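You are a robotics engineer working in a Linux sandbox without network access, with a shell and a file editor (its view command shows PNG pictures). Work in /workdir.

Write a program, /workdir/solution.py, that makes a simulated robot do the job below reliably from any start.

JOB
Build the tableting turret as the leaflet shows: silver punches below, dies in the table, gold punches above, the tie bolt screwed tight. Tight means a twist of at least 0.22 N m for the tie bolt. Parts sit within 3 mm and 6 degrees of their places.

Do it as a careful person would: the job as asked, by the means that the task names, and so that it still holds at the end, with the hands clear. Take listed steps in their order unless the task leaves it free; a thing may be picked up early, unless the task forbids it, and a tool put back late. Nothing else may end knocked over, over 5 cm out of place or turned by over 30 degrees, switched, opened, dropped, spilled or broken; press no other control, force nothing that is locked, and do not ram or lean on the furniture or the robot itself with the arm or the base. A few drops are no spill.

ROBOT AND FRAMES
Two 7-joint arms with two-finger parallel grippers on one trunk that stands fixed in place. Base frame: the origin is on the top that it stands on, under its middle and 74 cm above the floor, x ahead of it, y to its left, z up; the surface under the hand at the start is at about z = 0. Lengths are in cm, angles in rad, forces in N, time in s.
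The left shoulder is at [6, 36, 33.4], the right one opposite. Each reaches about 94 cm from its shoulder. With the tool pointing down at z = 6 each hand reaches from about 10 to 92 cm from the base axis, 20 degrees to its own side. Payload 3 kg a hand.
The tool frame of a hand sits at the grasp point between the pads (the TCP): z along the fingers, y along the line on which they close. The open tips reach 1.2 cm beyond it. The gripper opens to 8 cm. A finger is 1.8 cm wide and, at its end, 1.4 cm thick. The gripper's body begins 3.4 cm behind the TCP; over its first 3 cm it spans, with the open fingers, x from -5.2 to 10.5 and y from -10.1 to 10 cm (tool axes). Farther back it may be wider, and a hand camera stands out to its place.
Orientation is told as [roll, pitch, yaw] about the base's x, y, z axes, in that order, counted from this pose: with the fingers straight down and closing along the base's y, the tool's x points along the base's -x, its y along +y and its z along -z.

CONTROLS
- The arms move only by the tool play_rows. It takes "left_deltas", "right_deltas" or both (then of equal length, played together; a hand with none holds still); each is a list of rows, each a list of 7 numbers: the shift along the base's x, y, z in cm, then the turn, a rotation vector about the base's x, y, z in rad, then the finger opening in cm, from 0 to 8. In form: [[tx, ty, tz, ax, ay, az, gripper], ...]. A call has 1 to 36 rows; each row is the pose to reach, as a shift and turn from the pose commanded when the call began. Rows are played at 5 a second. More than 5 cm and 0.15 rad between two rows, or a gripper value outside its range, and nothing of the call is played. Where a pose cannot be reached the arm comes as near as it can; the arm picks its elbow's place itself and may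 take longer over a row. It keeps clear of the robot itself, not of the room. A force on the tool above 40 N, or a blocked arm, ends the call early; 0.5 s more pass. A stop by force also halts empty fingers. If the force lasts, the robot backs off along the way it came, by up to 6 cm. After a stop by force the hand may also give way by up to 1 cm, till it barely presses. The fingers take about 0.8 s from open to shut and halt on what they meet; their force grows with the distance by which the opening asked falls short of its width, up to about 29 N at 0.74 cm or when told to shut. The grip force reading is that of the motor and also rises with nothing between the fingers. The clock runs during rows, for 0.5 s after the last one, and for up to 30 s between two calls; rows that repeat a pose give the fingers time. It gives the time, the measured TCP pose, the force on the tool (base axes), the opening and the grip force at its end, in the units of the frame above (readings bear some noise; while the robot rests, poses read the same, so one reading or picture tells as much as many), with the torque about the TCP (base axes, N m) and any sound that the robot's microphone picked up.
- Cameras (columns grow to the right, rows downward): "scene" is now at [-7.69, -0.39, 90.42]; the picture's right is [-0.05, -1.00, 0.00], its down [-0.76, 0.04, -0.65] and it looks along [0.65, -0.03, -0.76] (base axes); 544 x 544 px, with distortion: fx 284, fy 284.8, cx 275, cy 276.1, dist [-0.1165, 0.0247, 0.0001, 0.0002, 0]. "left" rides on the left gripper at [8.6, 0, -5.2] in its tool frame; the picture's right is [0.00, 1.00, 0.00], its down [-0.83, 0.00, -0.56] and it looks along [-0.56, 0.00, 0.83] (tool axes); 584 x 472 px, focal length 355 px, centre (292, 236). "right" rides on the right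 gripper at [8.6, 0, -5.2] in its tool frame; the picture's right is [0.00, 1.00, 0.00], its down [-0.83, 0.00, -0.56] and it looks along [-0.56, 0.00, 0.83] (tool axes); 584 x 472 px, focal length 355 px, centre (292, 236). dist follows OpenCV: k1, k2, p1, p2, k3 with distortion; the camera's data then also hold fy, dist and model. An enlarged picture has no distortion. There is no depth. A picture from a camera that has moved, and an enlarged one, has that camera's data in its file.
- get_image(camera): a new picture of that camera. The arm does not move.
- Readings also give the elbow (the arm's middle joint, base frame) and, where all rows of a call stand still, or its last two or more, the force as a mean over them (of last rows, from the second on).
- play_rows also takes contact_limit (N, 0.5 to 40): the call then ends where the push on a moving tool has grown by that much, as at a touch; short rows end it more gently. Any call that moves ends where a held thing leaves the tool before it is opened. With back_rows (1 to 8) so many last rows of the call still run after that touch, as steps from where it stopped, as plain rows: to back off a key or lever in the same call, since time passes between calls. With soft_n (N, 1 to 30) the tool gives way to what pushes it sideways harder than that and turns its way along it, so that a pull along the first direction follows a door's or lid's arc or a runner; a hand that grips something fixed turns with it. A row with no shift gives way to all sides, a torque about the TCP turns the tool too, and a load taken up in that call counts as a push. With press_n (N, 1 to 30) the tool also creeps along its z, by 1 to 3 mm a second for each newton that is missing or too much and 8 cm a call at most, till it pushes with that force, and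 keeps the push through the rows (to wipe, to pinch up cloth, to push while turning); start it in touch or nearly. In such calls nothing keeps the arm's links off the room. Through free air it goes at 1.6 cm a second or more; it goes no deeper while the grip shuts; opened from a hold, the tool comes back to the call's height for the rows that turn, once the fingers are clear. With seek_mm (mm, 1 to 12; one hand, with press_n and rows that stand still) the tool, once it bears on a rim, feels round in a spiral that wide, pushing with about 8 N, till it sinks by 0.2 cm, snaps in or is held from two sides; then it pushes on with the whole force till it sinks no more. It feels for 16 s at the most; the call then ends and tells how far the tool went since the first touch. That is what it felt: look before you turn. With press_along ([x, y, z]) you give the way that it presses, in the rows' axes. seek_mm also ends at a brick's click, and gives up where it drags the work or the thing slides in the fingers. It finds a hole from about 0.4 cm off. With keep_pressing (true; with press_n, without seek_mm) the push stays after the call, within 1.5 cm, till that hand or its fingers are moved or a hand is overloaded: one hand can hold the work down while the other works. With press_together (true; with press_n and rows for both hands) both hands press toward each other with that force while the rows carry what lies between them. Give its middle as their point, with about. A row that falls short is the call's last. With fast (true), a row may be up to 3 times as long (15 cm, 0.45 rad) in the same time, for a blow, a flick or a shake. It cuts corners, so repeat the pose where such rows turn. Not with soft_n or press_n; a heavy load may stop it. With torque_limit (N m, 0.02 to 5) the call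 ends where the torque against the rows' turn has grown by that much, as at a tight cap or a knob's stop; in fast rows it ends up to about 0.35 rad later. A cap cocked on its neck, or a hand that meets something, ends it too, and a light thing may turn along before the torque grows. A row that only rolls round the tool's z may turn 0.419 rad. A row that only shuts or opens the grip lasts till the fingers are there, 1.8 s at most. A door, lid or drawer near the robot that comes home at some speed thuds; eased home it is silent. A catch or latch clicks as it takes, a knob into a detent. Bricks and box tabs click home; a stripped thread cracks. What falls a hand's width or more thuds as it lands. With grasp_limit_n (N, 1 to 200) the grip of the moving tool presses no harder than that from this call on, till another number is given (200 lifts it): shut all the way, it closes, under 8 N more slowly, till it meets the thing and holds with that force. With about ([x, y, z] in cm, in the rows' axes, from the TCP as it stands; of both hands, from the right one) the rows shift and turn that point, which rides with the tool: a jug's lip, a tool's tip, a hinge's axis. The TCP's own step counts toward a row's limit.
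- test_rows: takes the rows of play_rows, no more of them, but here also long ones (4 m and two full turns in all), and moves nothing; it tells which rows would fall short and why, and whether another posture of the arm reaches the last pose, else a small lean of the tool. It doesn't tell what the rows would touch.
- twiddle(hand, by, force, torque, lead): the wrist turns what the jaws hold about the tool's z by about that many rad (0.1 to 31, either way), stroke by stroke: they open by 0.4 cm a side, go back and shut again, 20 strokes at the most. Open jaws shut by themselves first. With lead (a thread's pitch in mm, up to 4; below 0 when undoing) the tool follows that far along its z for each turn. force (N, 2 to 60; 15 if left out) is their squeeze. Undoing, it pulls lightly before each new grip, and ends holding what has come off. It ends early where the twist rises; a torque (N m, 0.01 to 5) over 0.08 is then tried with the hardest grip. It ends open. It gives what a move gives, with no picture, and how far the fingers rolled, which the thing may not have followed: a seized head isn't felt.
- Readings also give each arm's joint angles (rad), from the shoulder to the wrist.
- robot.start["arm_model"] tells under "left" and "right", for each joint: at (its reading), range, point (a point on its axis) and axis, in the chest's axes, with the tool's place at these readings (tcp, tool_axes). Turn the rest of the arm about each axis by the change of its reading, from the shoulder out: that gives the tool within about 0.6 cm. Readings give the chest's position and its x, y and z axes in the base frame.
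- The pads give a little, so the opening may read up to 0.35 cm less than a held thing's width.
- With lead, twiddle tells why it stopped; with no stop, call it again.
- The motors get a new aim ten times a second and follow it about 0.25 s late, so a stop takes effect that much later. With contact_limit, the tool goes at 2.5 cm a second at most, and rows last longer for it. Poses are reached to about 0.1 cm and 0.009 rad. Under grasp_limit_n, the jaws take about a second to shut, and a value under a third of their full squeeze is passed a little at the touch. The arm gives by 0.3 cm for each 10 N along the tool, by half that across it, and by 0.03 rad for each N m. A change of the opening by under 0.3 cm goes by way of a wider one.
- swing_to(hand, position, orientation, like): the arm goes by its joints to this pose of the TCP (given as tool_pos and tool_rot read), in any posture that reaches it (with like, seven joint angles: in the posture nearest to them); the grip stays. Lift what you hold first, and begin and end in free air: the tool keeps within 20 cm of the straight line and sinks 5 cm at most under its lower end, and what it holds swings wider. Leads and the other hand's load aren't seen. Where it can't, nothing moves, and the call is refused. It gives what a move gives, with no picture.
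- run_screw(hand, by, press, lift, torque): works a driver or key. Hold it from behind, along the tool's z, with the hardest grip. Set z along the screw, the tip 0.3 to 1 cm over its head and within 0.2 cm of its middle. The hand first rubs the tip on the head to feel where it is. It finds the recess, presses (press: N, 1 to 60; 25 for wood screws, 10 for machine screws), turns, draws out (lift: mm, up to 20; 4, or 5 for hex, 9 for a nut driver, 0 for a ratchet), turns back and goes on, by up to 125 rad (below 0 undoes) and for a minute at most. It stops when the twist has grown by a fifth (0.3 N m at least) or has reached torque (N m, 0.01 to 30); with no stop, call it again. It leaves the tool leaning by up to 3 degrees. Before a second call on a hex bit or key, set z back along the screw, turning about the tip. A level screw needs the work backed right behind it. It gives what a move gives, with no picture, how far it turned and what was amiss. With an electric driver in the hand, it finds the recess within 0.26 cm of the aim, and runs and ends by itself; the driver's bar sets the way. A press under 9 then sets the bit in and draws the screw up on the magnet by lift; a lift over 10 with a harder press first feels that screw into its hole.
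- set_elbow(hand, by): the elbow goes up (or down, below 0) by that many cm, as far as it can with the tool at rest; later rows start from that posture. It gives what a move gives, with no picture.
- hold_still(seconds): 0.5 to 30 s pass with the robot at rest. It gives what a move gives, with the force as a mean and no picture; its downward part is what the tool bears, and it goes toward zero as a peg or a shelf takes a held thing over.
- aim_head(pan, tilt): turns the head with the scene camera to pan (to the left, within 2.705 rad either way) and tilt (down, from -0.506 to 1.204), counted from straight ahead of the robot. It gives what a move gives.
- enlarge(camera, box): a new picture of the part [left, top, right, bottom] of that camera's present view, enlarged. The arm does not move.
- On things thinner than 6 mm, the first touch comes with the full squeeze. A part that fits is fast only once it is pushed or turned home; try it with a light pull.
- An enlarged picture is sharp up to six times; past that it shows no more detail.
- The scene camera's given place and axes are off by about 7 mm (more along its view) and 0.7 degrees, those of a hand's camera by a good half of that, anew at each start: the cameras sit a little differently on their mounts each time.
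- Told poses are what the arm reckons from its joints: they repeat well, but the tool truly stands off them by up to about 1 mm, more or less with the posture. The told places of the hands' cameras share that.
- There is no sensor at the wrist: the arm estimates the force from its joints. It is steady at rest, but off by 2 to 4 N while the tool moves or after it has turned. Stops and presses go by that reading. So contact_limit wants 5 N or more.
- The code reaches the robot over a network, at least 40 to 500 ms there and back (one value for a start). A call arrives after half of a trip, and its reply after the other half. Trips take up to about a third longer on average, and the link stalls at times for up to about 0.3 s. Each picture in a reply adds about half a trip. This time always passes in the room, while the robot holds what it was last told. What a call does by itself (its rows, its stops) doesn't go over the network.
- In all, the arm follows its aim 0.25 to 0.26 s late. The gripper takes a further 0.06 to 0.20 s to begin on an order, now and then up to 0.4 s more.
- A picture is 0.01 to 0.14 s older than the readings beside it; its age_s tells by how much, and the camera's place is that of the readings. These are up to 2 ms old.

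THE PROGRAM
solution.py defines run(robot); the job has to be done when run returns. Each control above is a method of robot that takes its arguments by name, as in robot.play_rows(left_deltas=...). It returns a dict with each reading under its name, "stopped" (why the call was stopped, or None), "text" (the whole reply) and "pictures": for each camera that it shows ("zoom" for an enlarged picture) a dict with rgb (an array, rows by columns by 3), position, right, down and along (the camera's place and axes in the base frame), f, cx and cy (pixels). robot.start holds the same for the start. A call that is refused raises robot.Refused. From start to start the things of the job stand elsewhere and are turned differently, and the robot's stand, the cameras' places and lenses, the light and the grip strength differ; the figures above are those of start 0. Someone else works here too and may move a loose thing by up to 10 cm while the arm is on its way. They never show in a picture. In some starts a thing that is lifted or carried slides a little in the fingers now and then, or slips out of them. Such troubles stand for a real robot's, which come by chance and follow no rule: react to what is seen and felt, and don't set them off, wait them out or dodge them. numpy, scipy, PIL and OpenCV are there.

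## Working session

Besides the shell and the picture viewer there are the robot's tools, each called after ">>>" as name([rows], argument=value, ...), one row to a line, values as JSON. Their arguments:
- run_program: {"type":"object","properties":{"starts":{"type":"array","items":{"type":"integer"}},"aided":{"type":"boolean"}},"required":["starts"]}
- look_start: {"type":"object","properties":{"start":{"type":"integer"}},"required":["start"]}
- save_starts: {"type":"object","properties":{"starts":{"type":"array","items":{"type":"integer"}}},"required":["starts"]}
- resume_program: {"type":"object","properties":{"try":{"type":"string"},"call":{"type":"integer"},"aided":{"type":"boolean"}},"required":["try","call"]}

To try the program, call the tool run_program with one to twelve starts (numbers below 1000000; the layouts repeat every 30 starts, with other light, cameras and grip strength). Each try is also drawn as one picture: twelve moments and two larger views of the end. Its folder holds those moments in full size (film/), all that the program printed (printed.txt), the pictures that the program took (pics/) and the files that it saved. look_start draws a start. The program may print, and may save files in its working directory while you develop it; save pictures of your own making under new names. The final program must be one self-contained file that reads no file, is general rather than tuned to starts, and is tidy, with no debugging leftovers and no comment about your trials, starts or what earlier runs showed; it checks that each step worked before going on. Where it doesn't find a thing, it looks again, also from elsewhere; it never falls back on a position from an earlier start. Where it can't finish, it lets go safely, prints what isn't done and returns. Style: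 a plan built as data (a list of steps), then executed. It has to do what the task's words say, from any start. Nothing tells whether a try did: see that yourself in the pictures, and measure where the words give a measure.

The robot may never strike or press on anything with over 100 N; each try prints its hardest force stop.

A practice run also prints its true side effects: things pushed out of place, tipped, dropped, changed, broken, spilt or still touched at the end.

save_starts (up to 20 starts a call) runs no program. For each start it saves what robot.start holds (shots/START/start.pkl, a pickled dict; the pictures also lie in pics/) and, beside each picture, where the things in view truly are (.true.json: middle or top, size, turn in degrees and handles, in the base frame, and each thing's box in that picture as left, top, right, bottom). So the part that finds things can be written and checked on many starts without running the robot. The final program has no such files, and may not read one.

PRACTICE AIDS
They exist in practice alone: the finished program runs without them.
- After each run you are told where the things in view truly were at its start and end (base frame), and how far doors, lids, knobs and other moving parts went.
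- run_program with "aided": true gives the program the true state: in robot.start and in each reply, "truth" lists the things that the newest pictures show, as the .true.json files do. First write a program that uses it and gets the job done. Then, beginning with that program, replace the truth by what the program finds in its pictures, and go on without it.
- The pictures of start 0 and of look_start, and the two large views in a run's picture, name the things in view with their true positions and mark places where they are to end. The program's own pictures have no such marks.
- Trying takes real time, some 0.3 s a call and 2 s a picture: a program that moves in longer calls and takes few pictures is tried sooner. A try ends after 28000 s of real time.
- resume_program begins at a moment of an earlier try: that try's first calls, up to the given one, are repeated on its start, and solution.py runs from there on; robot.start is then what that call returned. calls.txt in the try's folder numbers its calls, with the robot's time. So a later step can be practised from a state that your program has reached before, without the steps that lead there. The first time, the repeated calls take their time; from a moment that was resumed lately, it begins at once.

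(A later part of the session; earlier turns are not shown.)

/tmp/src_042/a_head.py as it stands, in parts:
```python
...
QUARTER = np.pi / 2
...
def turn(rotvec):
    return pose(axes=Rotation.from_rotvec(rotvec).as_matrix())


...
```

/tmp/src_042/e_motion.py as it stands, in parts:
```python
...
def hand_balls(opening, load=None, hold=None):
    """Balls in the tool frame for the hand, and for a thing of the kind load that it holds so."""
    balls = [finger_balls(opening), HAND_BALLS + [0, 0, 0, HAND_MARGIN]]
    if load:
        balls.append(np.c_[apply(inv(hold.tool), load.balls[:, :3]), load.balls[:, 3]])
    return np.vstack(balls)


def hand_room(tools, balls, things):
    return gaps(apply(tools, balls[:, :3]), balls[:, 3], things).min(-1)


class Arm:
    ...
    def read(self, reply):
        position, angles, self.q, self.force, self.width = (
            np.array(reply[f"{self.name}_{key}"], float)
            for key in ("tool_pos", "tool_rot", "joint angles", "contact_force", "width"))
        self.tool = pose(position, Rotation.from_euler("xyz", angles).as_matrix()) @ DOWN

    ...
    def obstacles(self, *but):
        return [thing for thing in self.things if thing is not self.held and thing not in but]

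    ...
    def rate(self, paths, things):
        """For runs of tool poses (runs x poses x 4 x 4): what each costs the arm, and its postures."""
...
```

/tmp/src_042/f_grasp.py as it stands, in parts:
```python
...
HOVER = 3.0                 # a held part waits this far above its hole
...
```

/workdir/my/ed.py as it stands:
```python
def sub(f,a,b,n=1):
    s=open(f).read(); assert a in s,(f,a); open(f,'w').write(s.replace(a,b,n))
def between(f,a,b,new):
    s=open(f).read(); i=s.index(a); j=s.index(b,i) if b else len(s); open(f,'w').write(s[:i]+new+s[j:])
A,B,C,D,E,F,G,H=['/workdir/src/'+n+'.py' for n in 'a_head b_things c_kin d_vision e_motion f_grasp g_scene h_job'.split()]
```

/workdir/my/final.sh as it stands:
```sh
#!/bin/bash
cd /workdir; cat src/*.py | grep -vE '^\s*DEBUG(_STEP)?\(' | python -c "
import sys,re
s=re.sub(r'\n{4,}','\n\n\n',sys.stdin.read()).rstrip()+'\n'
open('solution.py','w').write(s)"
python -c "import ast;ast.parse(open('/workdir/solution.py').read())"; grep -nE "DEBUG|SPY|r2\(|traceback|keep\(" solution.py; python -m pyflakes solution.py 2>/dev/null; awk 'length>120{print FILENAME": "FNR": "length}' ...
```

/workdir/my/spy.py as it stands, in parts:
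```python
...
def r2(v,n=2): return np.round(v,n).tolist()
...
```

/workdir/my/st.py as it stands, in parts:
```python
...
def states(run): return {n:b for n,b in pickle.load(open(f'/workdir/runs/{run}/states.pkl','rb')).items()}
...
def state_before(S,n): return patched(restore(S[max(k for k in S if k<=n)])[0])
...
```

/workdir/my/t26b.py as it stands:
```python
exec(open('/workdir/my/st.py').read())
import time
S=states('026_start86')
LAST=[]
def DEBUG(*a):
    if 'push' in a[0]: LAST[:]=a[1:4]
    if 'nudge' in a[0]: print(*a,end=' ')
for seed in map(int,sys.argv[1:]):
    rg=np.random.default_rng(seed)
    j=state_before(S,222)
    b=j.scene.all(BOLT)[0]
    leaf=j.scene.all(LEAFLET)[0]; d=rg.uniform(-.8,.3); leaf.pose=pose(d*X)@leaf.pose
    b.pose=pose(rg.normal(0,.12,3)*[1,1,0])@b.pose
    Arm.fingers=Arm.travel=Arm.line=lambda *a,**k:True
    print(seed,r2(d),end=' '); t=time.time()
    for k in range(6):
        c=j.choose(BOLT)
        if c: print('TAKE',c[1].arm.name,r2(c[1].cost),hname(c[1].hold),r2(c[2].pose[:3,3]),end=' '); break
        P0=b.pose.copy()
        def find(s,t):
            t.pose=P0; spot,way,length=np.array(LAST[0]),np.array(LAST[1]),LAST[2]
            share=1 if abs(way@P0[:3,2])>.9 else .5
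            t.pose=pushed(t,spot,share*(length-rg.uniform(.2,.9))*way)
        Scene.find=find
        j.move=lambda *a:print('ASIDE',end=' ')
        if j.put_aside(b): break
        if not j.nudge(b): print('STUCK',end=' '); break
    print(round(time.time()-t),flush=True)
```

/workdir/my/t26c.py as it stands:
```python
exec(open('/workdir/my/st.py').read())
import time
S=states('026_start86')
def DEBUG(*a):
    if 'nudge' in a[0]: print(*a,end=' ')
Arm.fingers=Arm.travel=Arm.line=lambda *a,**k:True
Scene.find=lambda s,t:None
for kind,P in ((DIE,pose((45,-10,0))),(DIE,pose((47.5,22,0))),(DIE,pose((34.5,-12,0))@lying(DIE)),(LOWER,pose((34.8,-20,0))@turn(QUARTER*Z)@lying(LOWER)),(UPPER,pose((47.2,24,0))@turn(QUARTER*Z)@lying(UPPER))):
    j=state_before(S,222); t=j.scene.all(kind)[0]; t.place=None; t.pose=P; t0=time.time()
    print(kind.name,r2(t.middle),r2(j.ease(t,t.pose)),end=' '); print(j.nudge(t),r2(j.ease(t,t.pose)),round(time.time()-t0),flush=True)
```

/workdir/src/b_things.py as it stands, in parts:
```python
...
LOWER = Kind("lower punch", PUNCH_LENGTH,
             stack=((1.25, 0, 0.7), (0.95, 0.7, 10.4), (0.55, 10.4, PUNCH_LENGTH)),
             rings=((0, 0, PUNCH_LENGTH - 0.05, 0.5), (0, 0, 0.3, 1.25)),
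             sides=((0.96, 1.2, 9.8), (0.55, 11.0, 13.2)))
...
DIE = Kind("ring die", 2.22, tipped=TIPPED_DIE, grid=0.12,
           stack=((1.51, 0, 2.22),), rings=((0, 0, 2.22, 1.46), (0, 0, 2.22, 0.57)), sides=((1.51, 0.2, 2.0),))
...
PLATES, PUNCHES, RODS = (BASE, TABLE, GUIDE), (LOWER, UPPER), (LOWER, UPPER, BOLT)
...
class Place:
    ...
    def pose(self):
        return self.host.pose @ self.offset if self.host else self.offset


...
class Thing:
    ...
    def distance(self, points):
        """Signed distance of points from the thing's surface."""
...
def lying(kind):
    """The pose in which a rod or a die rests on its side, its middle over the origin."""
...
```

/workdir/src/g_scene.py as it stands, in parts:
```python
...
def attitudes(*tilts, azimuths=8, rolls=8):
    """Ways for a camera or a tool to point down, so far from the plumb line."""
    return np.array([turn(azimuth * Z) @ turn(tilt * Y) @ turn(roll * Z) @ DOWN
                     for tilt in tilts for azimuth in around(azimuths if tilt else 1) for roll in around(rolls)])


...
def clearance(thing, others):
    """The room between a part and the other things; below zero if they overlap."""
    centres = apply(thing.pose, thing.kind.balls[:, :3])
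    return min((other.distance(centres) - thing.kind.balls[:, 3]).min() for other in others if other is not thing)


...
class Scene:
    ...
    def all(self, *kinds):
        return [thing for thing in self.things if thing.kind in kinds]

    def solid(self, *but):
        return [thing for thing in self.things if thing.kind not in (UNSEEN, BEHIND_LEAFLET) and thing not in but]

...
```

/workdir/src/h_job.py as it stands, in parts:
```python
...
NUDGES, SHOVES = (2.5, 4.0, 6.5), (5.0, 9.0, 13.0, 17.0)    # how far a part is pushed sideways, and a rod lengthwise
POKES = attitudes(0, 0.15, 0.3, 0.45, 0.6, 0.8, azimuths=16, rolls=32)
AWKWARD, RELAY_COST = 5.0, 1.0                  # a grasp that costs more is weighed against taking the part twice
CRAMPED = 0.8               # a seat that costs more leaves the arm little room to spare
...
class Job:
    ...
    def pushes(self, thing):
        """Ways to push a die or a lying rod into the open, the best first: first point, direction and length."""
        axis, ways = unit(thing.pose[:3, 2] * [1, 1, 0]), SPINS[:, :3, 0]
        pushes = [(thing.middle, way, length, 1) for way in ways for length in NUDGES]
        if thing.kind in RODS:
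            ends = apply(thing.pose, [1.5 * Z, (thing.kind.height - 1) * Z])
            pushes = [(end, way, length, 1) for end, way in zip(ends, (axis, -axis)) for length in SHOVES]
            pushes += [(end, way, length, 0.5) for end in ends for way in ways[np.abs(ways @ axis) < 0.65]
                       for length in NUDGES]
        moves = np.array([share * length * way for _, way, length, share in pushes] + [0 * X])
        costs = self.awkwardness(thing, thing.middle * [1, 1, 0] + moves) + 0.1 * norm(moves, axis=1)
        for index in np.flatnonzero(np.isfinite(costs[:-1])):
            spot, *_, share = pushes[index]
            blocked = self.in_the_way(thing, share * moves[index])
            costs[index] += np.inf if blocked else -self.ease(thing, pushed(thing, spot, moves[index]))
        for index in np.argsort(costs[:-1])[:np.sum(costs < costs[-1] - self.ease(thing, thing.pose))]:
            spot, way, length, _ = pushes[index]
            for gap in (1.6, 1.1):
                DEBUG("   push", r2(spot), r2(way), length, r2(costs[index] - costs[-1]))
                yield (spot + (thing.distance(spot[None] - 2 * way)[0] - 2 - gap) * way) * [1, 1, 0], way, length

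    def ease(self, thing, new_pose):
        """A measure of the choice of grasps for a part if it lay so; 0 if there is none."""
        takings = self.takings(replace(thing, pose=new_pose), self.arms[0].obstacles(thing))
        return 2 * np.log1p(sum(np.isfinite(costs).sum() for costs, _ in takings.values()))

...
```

```bash
cd /workdir && cat > my/t26d.py <<'E'
exec(open('/workdir/my/st.py').read())
import time
S=states('026_start86')
def DEBUG(*a): print(*a,end=' ')
kind,P=((DIE,pose((34.5,-12,0))@lying(DIE)),(LOWER,pose((34.8,-20,0))@turn(QUARTER*Z)@lying(LOWER)))[int(sys.argv[1])]
self=j=state_before(S,222); thing=t=j.scene.all(kind)[0]; t.place=None; t.pose=P; t0=time.time()
print(clearance(t,j.scene.solid(t)))
balls, others = hand_balls(0), self.arms[0].obstacles(thing)
tools = np.array([pose((0.15 - room) * Z) for room in hand_room(POKES, balls, [])]) @ POKES
tools = tools[tools[:, 2, 3] < 1.8]
for start, way, length in self.pushes(thing):
            stops = [(0, HOVER + 1), *((on, 0) for on in np.linspace(0, length, int(2 + length / 3))),
                     (length - 0.3, HOVER + 1)]
            paths = np.stack([pose(start + on * way + up * Z) @ turn(np.arctan2(way[1], way[0]) * Z) @ tools
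                              for on, up in stops], axis=1)
            n0=len(paths); r=hand_room(paths[:, 1], balls, others + [thing])
            paths = paths[r > 0.1]; n1=len(paths)
            paths = paths[hand_room(paths, balls, others).min(1) > 0]
            rated = [(arm, *arm.rate(paths, others)) for arm in self.arms]
            print('      ',r2(start),r2(r.max()),n0,n1,len(paths),[(int(np.isfinite(r[1]).sum()),r2(r[1].min(initial=np.inf))) for r in rated],round(time.time()-t0))
E
export OMP_NUM_THREADS=1 OPENBLAS_NUM_THREADS=1; python my/t26d.py 0 > /tmp/a.txt & python my/t26d.py 1 > /tmp/b.txt; wait; cut -c1-150 /tmp/a.txt | awk 'NR%2'; echo;  cut -c1-150 /tmp/b.txt | awk 'NR%2'; grep -n "def finger_balls" -A10 src/c_kin.py
```

```text
0.6010706488575928
   push [34.5, -12.0, 1.51] [-0.87, -0.5, 0.0] 6.5 -inf        [36.65, -10.76, 0.0] -1.49 1824 0 0 [(0, inf), (0, inf)] 3
   push [34.5, -12.0, 1.51] [-0.97, -0.26, 0.0] 6.5 -inf        [36.7, -11.41, 0.0] -1.56 1824 0 0 [(0, inf), (0, inf)] 4
   push [34.5, -12.0, 1.51] [-0.71, -0.71, 0.0] 6.5 -inf        [36.48, -10.02, 0.0] -1.28 1824 0 0 [(0, inf), (0, inf)] 6
   push [34.5, -12.0, 1.51] [-0.87, -0.5, 0.0] 4.0 -inf        [36.65, -10.76, 0.0] -1.49 1824 0 0 [(0, inf), (0, inf)] 7
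   push [34.5, -12.0, 1.51] [-0.5, -0.87, 0.0] 6.5 -inf        [35.94, -9.51, 0.0] -0.9 1824 0 0 [(0, inf), (0, inf)] 8
   push [34.5, -12.0, 1.51] [-0.71, -0.71, 0.0] 4.0 -inf        [36.48, -10.02, 0.0] -1.28 1824 0 0 [(0, inf), (0, inf)] 9
   push [34.5, -12.0, 1.51] [-0.97, -0.26, 0.0] 4.0 -inf        [36.7, -11.41, 0.0] -1.56 1824 0 0 [(0, inf), (0, inf)] 10
   push [34.5, -12.0, 1.51] [-0.5, -0.87, 0.0] 4.0 -inf        [35.94, -9.51, 0.0] -0.9 1824 0 0 [(0, inf), (0, inf)] 11
   push [34.5, -12.0, 1.51] [-0.71, -0.71, 0.0] 2.5 -inf        [36.48, -10.02, 0.0] -1.28 1824 0 0 [(0, inf), (0, inf)] 12
   push [34.5, -12.0, 1.51] [-0.87, -0.5, 0.0] 2.5 -inf        [36.65, -10.76, 0.0] -1.49 1824 0 0 [(0, inf), (0, inf)] 14
   push [34.5, -12.0, 1.51] [-1.0, 0.0, 0.0] 6.5 -inf        [36.71, -12.0, 0.0] -1.51 1824 0 0 [(0, inf), (0, inf)] 15
   push [34.5, -12.0, 1.51] [-1.0, 0.0, 0.0] 4.0 -inf        [36.71, -12.0, 0.0] -1.51 1824 0 0 [(0, inf), (0, inf)] 16
   push [34.5, -12.0, 1.51] [-0.26, -0.97, 0.0] 6.5 -inf        [35.19, -9.41, 0.0] -0.41 1824 0 0 [(0, inf), (0, inf)] 17
   push [34.5, -12.0, 1.51] [-0.5, -0.87, 0.0] 2.5 -inf        [35.94, -9.51, 0.0] -0.9 1824 0 0 [(0, inf), (0, inf)] 18
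   push [34.5, -12.0, 1.51] [-0.97, -0.26, 0.0] 2.5 -inf        [36.7, -11.41, 0.0] -1.56 1824 0 0 [(0, inf), (0, inf)] 19
   push [34.5, -12.0, 1.51] [-0.26, -0.97, 0.0] 4.0 -inf        [35.19, -9.41, 0.0] -0.41 1824 0 0 [(0, inf), (0, inf)] 21
   push [34.5, -12.0, 1.51] [-1.0, 0.0, 0.0] 2.5 -inf        [36.71, -12.0, 0.0] -1.51 1824 0 0 [(0, inf), (0, inf)] 22
   push [34.5, -12.0, 1.51] [-0.97, 0.26, 0.0] 4.0 -inf        [36.7, -12.59, 0.0] -1.56 1824 0 0 [(0, inf), (0, inf)] 23
   push [34.5, -12.0, 1.51] [-0.97, 0.26, 0.0] 2.5 -inf        [36.7, -12.59, 0.0] -1.56 1824 0 0 [(0, inf), (0, inf)] 24
   push [34.5, -12.0, 1.51] [-0.87, 0.5, 0.0] 2.5 -inf        [36.65, -13.24, 0.0] -1.51 1824 0 0 [(0, inf), (0, inf)] 25
   push [34.5, -12.0, 1.51] [-0.87, 0.5, 0.0] 4.0 -inf        [36.65, -13.24, 0.0] -1.51 1824 0 0 [(0, inf), (0, inf)] 26
   push [34.5, -12.0, 1.51] [-0.71, 0.71, 0.0] 2.5 -inf        [36.48, -13.98, 0.0] -1.29 1824 0 0 [(0, inf), (0, inf)] 28
   push [34.5, -12.0, 1.51] [-0.97, 0.26, 0.0] 6.5 -inf        [36.7, -12.59, 0.0] -1.56 1824 0 0 [(0, inf), (0, inf)] 29
   push [34.5, -12.0, 1.51] [-0.71, 0.71, 0.0] 4.0 -inf        [36.48, -13.98, 0.0] -1.29 1824 0 0 [(0, inf), (0, inf)] 30
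   push [34.5, -12.0, 1.51] [-0.5, 0.87, 0.0] 2.5 -inf        [35.94, -14.49, 0.0] -0.85 1824 0 0 [(0, inf), (0, inf)] 31
   push [34.5, -12.0, 1.51] [-0.5, 0.87, 0.0] 4.0 -inf        [35.94, -14.49, 0.0] -0.85 1824 0 0 [(0, inf), (0, inf)] 33
   push [34.5, -12.0, 1.51] [-0.26, 0.97, 0.0] 4.0 -inf        [35.19, -14.59, 0.0] -0.3 1824 0 0 [(0, inf), (0, inf)] 34
   push [34.5, -12.0, 1.51] [-0.87, 0.5, 0.0] 6.5 -inf        [36.65, -13.24, 0.0] -1.51 1824 0 0 [(0, inf), (0, inf)] 35
   push [34.5, -12.0, 1.51] [-0.26, 0.97, 0.0] 6.5 -inf        [35.19, -14.59, 0.0] -0.3 1824 0 0 [(0, inf), (0, inf)] 36
   push [34.5, -12.0, 1.51] [-0.71, 0.71, 0.0] 6.5 -inf        [36.48, -13.98, 0.0] -1.29 1824 0 0 [(0, inf), (0, inf)] 37

0.2196650325874231
   push [34.8, -14.33, 0.89] [-0.0, -1.0, 0.0] 17.0 -inf        [34.8, -12.23, 0.0] -0.09 1824 0 0 [(0, inf), (0, inf)] 8
   push [34.8, -14.33, 0.89] [-0.0, -1.0, 0.0] 13.0 -inf        [34.8, -12.23, 0.0] -0.09 1824 0 0 [(0, inf), (0, inf)] 9
   push [34.8, -25.17, 1.23] [-0.97, 0.26, 0.0] 6.5 -inf        [37.08, -25.78, 0.0] -1.94 1824 0 0 [(0, inf), (0, inf)] 10
   push [34.8, -25.17, 1.23] [-1.0, 0.0, 0.0] 6.5 -inf        [36.85, -25.17, 0.0] -1.67 1824 0 0 [(0, inf), (0, inf)] 11
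   push [34.8, -25.17, 1.23] [-0.97, -0.26, 0.0] 6.5 -inf        [36.85, -24.62, 0.0] -1.73 1824 0 0 [(0, inf), (0, inf)] 12
   push [34.8, -25.17, 1.23] [-0.87, 0.5, 0.0] 6.5 -inf        [37.07, -26.48, 0.0] -1.86 1824 0 0 [(0, inf), (0, inf)] 13
   push [34.8, -25.17, 1.23] [-0.87, -0.5, 0.0] 6.5 -inf        [36.81, -24.01, 0.0] -1.66 1824 0 0 [(0, inf), (0, inf)] 14
   push [34.8, -25.17, 1.23] [-0.87, -0.5, 0.0] 2.5 -inf        [36.81, -24.01, 0.0] -1.66 1824 0 0 [(0, inf), (0, inf)] 15
   push [34.8, -25.17, 1.23] [-1.0, 0.0, 0.0] 2.5 -inf        [36.85, -25.17, 0.0] -1.67 1824 0 0 [(0, inf), (0, inf)] 16
   push [34.8, -25.17, 1.23] [-0.97, 0.26, 0.0] 2.5 -inf        [37.08, -25.78, 0.0] -1.94 1824 0 0 [(0, inf), (0, inf)] 17
   push [34.8, -25.17, 1.23] [-0.97, -0.26, 0.0] 2.5 -inf        [36.85, -24.62, 0.0] -1.73 1824 0 0 [(0, inf), (0, inf)] 18
   push [34.8, -25.17, 1.23] [-0.87, 0.5, 0.0] 2.5 -inf        [37.07, -26.48, 0.0] -1.86 1824 0 0 [(0, inf), (0, inf)] 19
   push [34.8, -14.33, 0.89] [-1.0, 0.0, 0.0] 6.5 -inf        [36.45, -14.33, 0.0] -1.32 1824 0 0 [(0, inf), (0, inf)] 20
   push [34.8, -14.33, 0.89] [-0.97, 0.26, 0.0] 6.5 -inf        [36.46, -14.78, 0.0] -1.37 1824 0 0 [(0, inf), (0, inf)] 21
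   push [34.8, -14.33, 0.89] [-0.97, -0.26, 0.0] 6.5 -inf        [36.46, -13.89, 0.0] -1.34 1824 0 0 [(0, inf), (0, inf)] 23
   push [34.8, -14.33, 0.89] [-0.87, 0.5, 0.0] 6.5 -inf        [36.46, -15.29, 0.0] -1.38 1824 0 0 [(0, inf), (0, inf)] 24
   push [34.8, -14.33, 0.89] [-0.87, -0.5, 0.0] 6.5 -inf        [36.46, -13.37, 0.0] -1.34 1824 0 0 [(0, inf), (0, inf)] 25
   push [34.8, -25.17, 1.23] [-1.0, 0.0, 0.0] 4.0 -inf        [36.85, -25.17, 0.0] -1.67 1824 0 0 [(0, inf), (0, inf)] 26
   push [34.8, -14.33, 0.89] [-1.0, 0.0, 0.0] 4.0 -inf        [36.45, -14.33, 0.0] -1.32 1824 0 0 [(0, inf), (0, inf)] 27
   push [34.8, -14.33, 0.89] [-0.97, 0.26, 0.0] 4.0 -inf        [36.46, -14.78, 0.0] -1.37 1824 0 0 [(0, inf), (0, inf)] 28
   push [34.8, -25.17, 1.23] [-0.97, 0.26, 0.0] 4.0 -inf        [37.08, -25.78, 0.0] -1.94 1824 0 0 [(0, inf), (0, inf)] 29
   push [34.8, -14.33, 0.89] [-0.97, -0.26, 0.0] 4.0 -inf        [36.46, -13.89, 0.0] -1.34 1824 0 0 [(0, inf), (0, inf)] 31
   push [34.8, -25.17, 1.23] [-0.97, -0.26, 0.0] 4.0 -inf        [36.85, -24.62, 0.0] -1.73 1824 0 0 [(0, inf), (0, inf)] 32
   push [34.8, -14.33, 0.89] [-0.87, 0.5, 0.0] 4.0 -inf        [36.46, -15.29, 0.0] -1.38 1824 0 0 [(0, inf), (0, inf)] 33
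   push [34.8, -25.17, 1.23] [-0.87, 0.5, 0.0] 4.0 -inf        [37.07, -26.48, 0.0] -1.86 1824 0 0 [(0, inf), (0, inf)] 34
   push [34.8, -25.17, 1.23] [-0.87, -0.5, 0.0] 4.0 -inf        [36.81, -24.01, 0.0] -1.66 1824 0 0 [(0, inf), (0, inf)] 35
   push [34.8, -14.33, 0.89] [-0.87, -0.5, 0.0] 4.0 -inf        [36.46, -13.37, 0.0] -1.34 1824 0 0 [(0, inf), (0, inf)] 36
   push [34.8, -14.33, 0.89] [-1.0, 0.0, 0.0] 2.5 -inf        [36.45, -14.33, 0.0] -1.32 1824 0 0 [(0, inf), (0, inf)] 37
   push [34.8, -14.33, 0.89] [-0.97, 0.26, 0.0] 2.5 -inf        [36.46, -14.78, 0.0] -1.37 1824 0 0 [(0, inf), (0, inf)] 38
   push [34.8, -14.33, 0.89] [-0.97, -0.26, 0.0] 2.5 -inf        [36.46, -13.89, 0.0] -1.34 1824 0 0 [(0, inf), (0, inf)] 40
   push [34.8, -14.33, 0.89] [-0.87, 0.5, 0.0] 2.5 -inf        [36.46, -15.29, 0.0] -1.38 1824 0 0 [(0, inf), (0, inf)] 41
   push [34.8, -14.33, 0.89] [-0.87, -0.5, 0.0] 2.5 -inf        [36.46, -13.37, 0.0] -1.34 1824 0 0 [(0, inf), (0, inf)] 42
25:def finger_balls(opening):
26-    """Balls that fill both fingers at this opening."""
27-    one = ([(x, y, z, 0.35) for x in (-0.55, 0.55) for y in (0.35, 1.05) for z in (0.85, 0.1, -0.65)]
28-           + [(x, y, z, 0.6) for x in (-0.45, 0.45) for y, z in ((1.4, -1.6), (2.0, -2.7))])
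29-    return np.array([(x, side * (y + opening / 2), z, r) for x, y, z, r in one for side in (-1, 1)])
30-
31-
32-class Kinematics:
33-    """Forward and inverse kinematics of one arm, for many postures at once."""
34-
35-    def __init__(self, model, chest):
```

```bash
cd /workdir && cat > my/e26.py <<'E'
exec(open('/workdir/my/ed.py').read())
sub(H,'''for way in ways for length in NUDGES]
        if thing.kind in RODS:''','''for way in ways for length in NUDGES + SHOVES[2:]]
        if thing.kind in RODS:''')
between(H,'''            for gap in (1.6, 1.1):''','    def ease(','''            back = (spot + (thing.distance(spot[None] - 2 * way)[0] - 2) * way) * [1, 1, 0]
            for gap, aside in RUN_UPS:
                start = back - gap * way + aside * np.cross(Z, way)
                if all(other.distance(start[None] + 0.5 * Z) > 0.9 for other in self.scene.solid(thing)):
                    DEBUG("   push", r2(spot), r2(way), length, r2(costs[index]))
                    yield start, way, length

''')
sub(H,'''POKES = attitudes(0, 0.15, 0.3, 0.45, 0.6, 0.8, azimuths=16, rolls=32)
''','''RUN_UPS = ((1.6, 0), (1.1, 0), (1.7, 0.7), (1.7, -0.7))     # how far behind a part, and aside, the fingers set out
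POKES = attitudes(0, 0.15, 0.3, 0.45, 0.6, 0.8, azimuths=16, rolls=32)
''')
E
python my/e26.py; export OMP_NUM_THREADS=1 OPENBLAS_NUM_THREADS=1; python my/t26b.py 0 2 3 11 > /tmp/a.txt &
python my/t26c.py; wait; cat /tmp/a.txt; my/final.sh
```

```text
ring die [45.0, -10.0, 1.11] 0.0 False 0.0 17
ring die [47.5, 22.0, 1.11] 6.73    drag nudge [47.35, 18.72, 0.0] [0.26, 0.97, 0.0] 17.0 0.11 True 11.17 8
ring die [34.5, -12.0, 1.51] 0.0    drag nudge [34.67, -15.35, 0.0] [-0.26, 0.97, 0.0] 4.0 0.8 True 0.0 15
lower punch [34.8, -20.0, 1.07] 0.0    drag nudge [34.1, -11.63, 0.0] [-0.0, -1.0, 0.0] 17.0 2.65 True 6.59 10
upper punch [47.2, 24.0, 1.07] 0.0    drag nudge [47.2, 15.73, 0.0] [0.0, 1.0, 0.0] 17.0 0.12 True 7.52 3
0 -0.1    drag nudge [49.42, 4.04, 0.0] [-0.71, 0.71, 0.0] 6.5 1.99 TAKE left 13.28 (3.0, -105) [29.8, -18.0, 0.4] 17
2 -0.51    drag nudge [49.37, 3.92, 0.0] [-0.71, 0.71, 0.0] 6.5 2.01 TAKE left 14.25 (3.0, -105) [29.8, -18.0, 0.4] 16
3 -0.71    drag nudge [49.55, 4.58, 0.0] [-0.71, 0.71, 0.0] 4.0 0.5 TAKE left 13.02 (4.5, -106) [23.0, -24.8, 0.4] 19
11 -0.66    drag nudge [49.67, 5.03, 0.0] [-0.71, 0.71, 0.0] 4.0 0.5 TAKE left 11.26 (7.0, -106) [23.0, -24.8, 0.4] 19
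  2268  14924 118427 solution.py
```

```bash
cd /workdir && cp solution.py /tmp/solution_045.py && python -c "
import importlib.util,time
t=time.time();s=importlib.util.spec_from_file_location('s','solution.py');m=importlib.util.module_from_spec(s);import sys;sys.modules['s']=m;s.loader.exec_module(m);print(time.time()-t,len(m.PLAN))"
```

```text
0.6641445159912109 24
```

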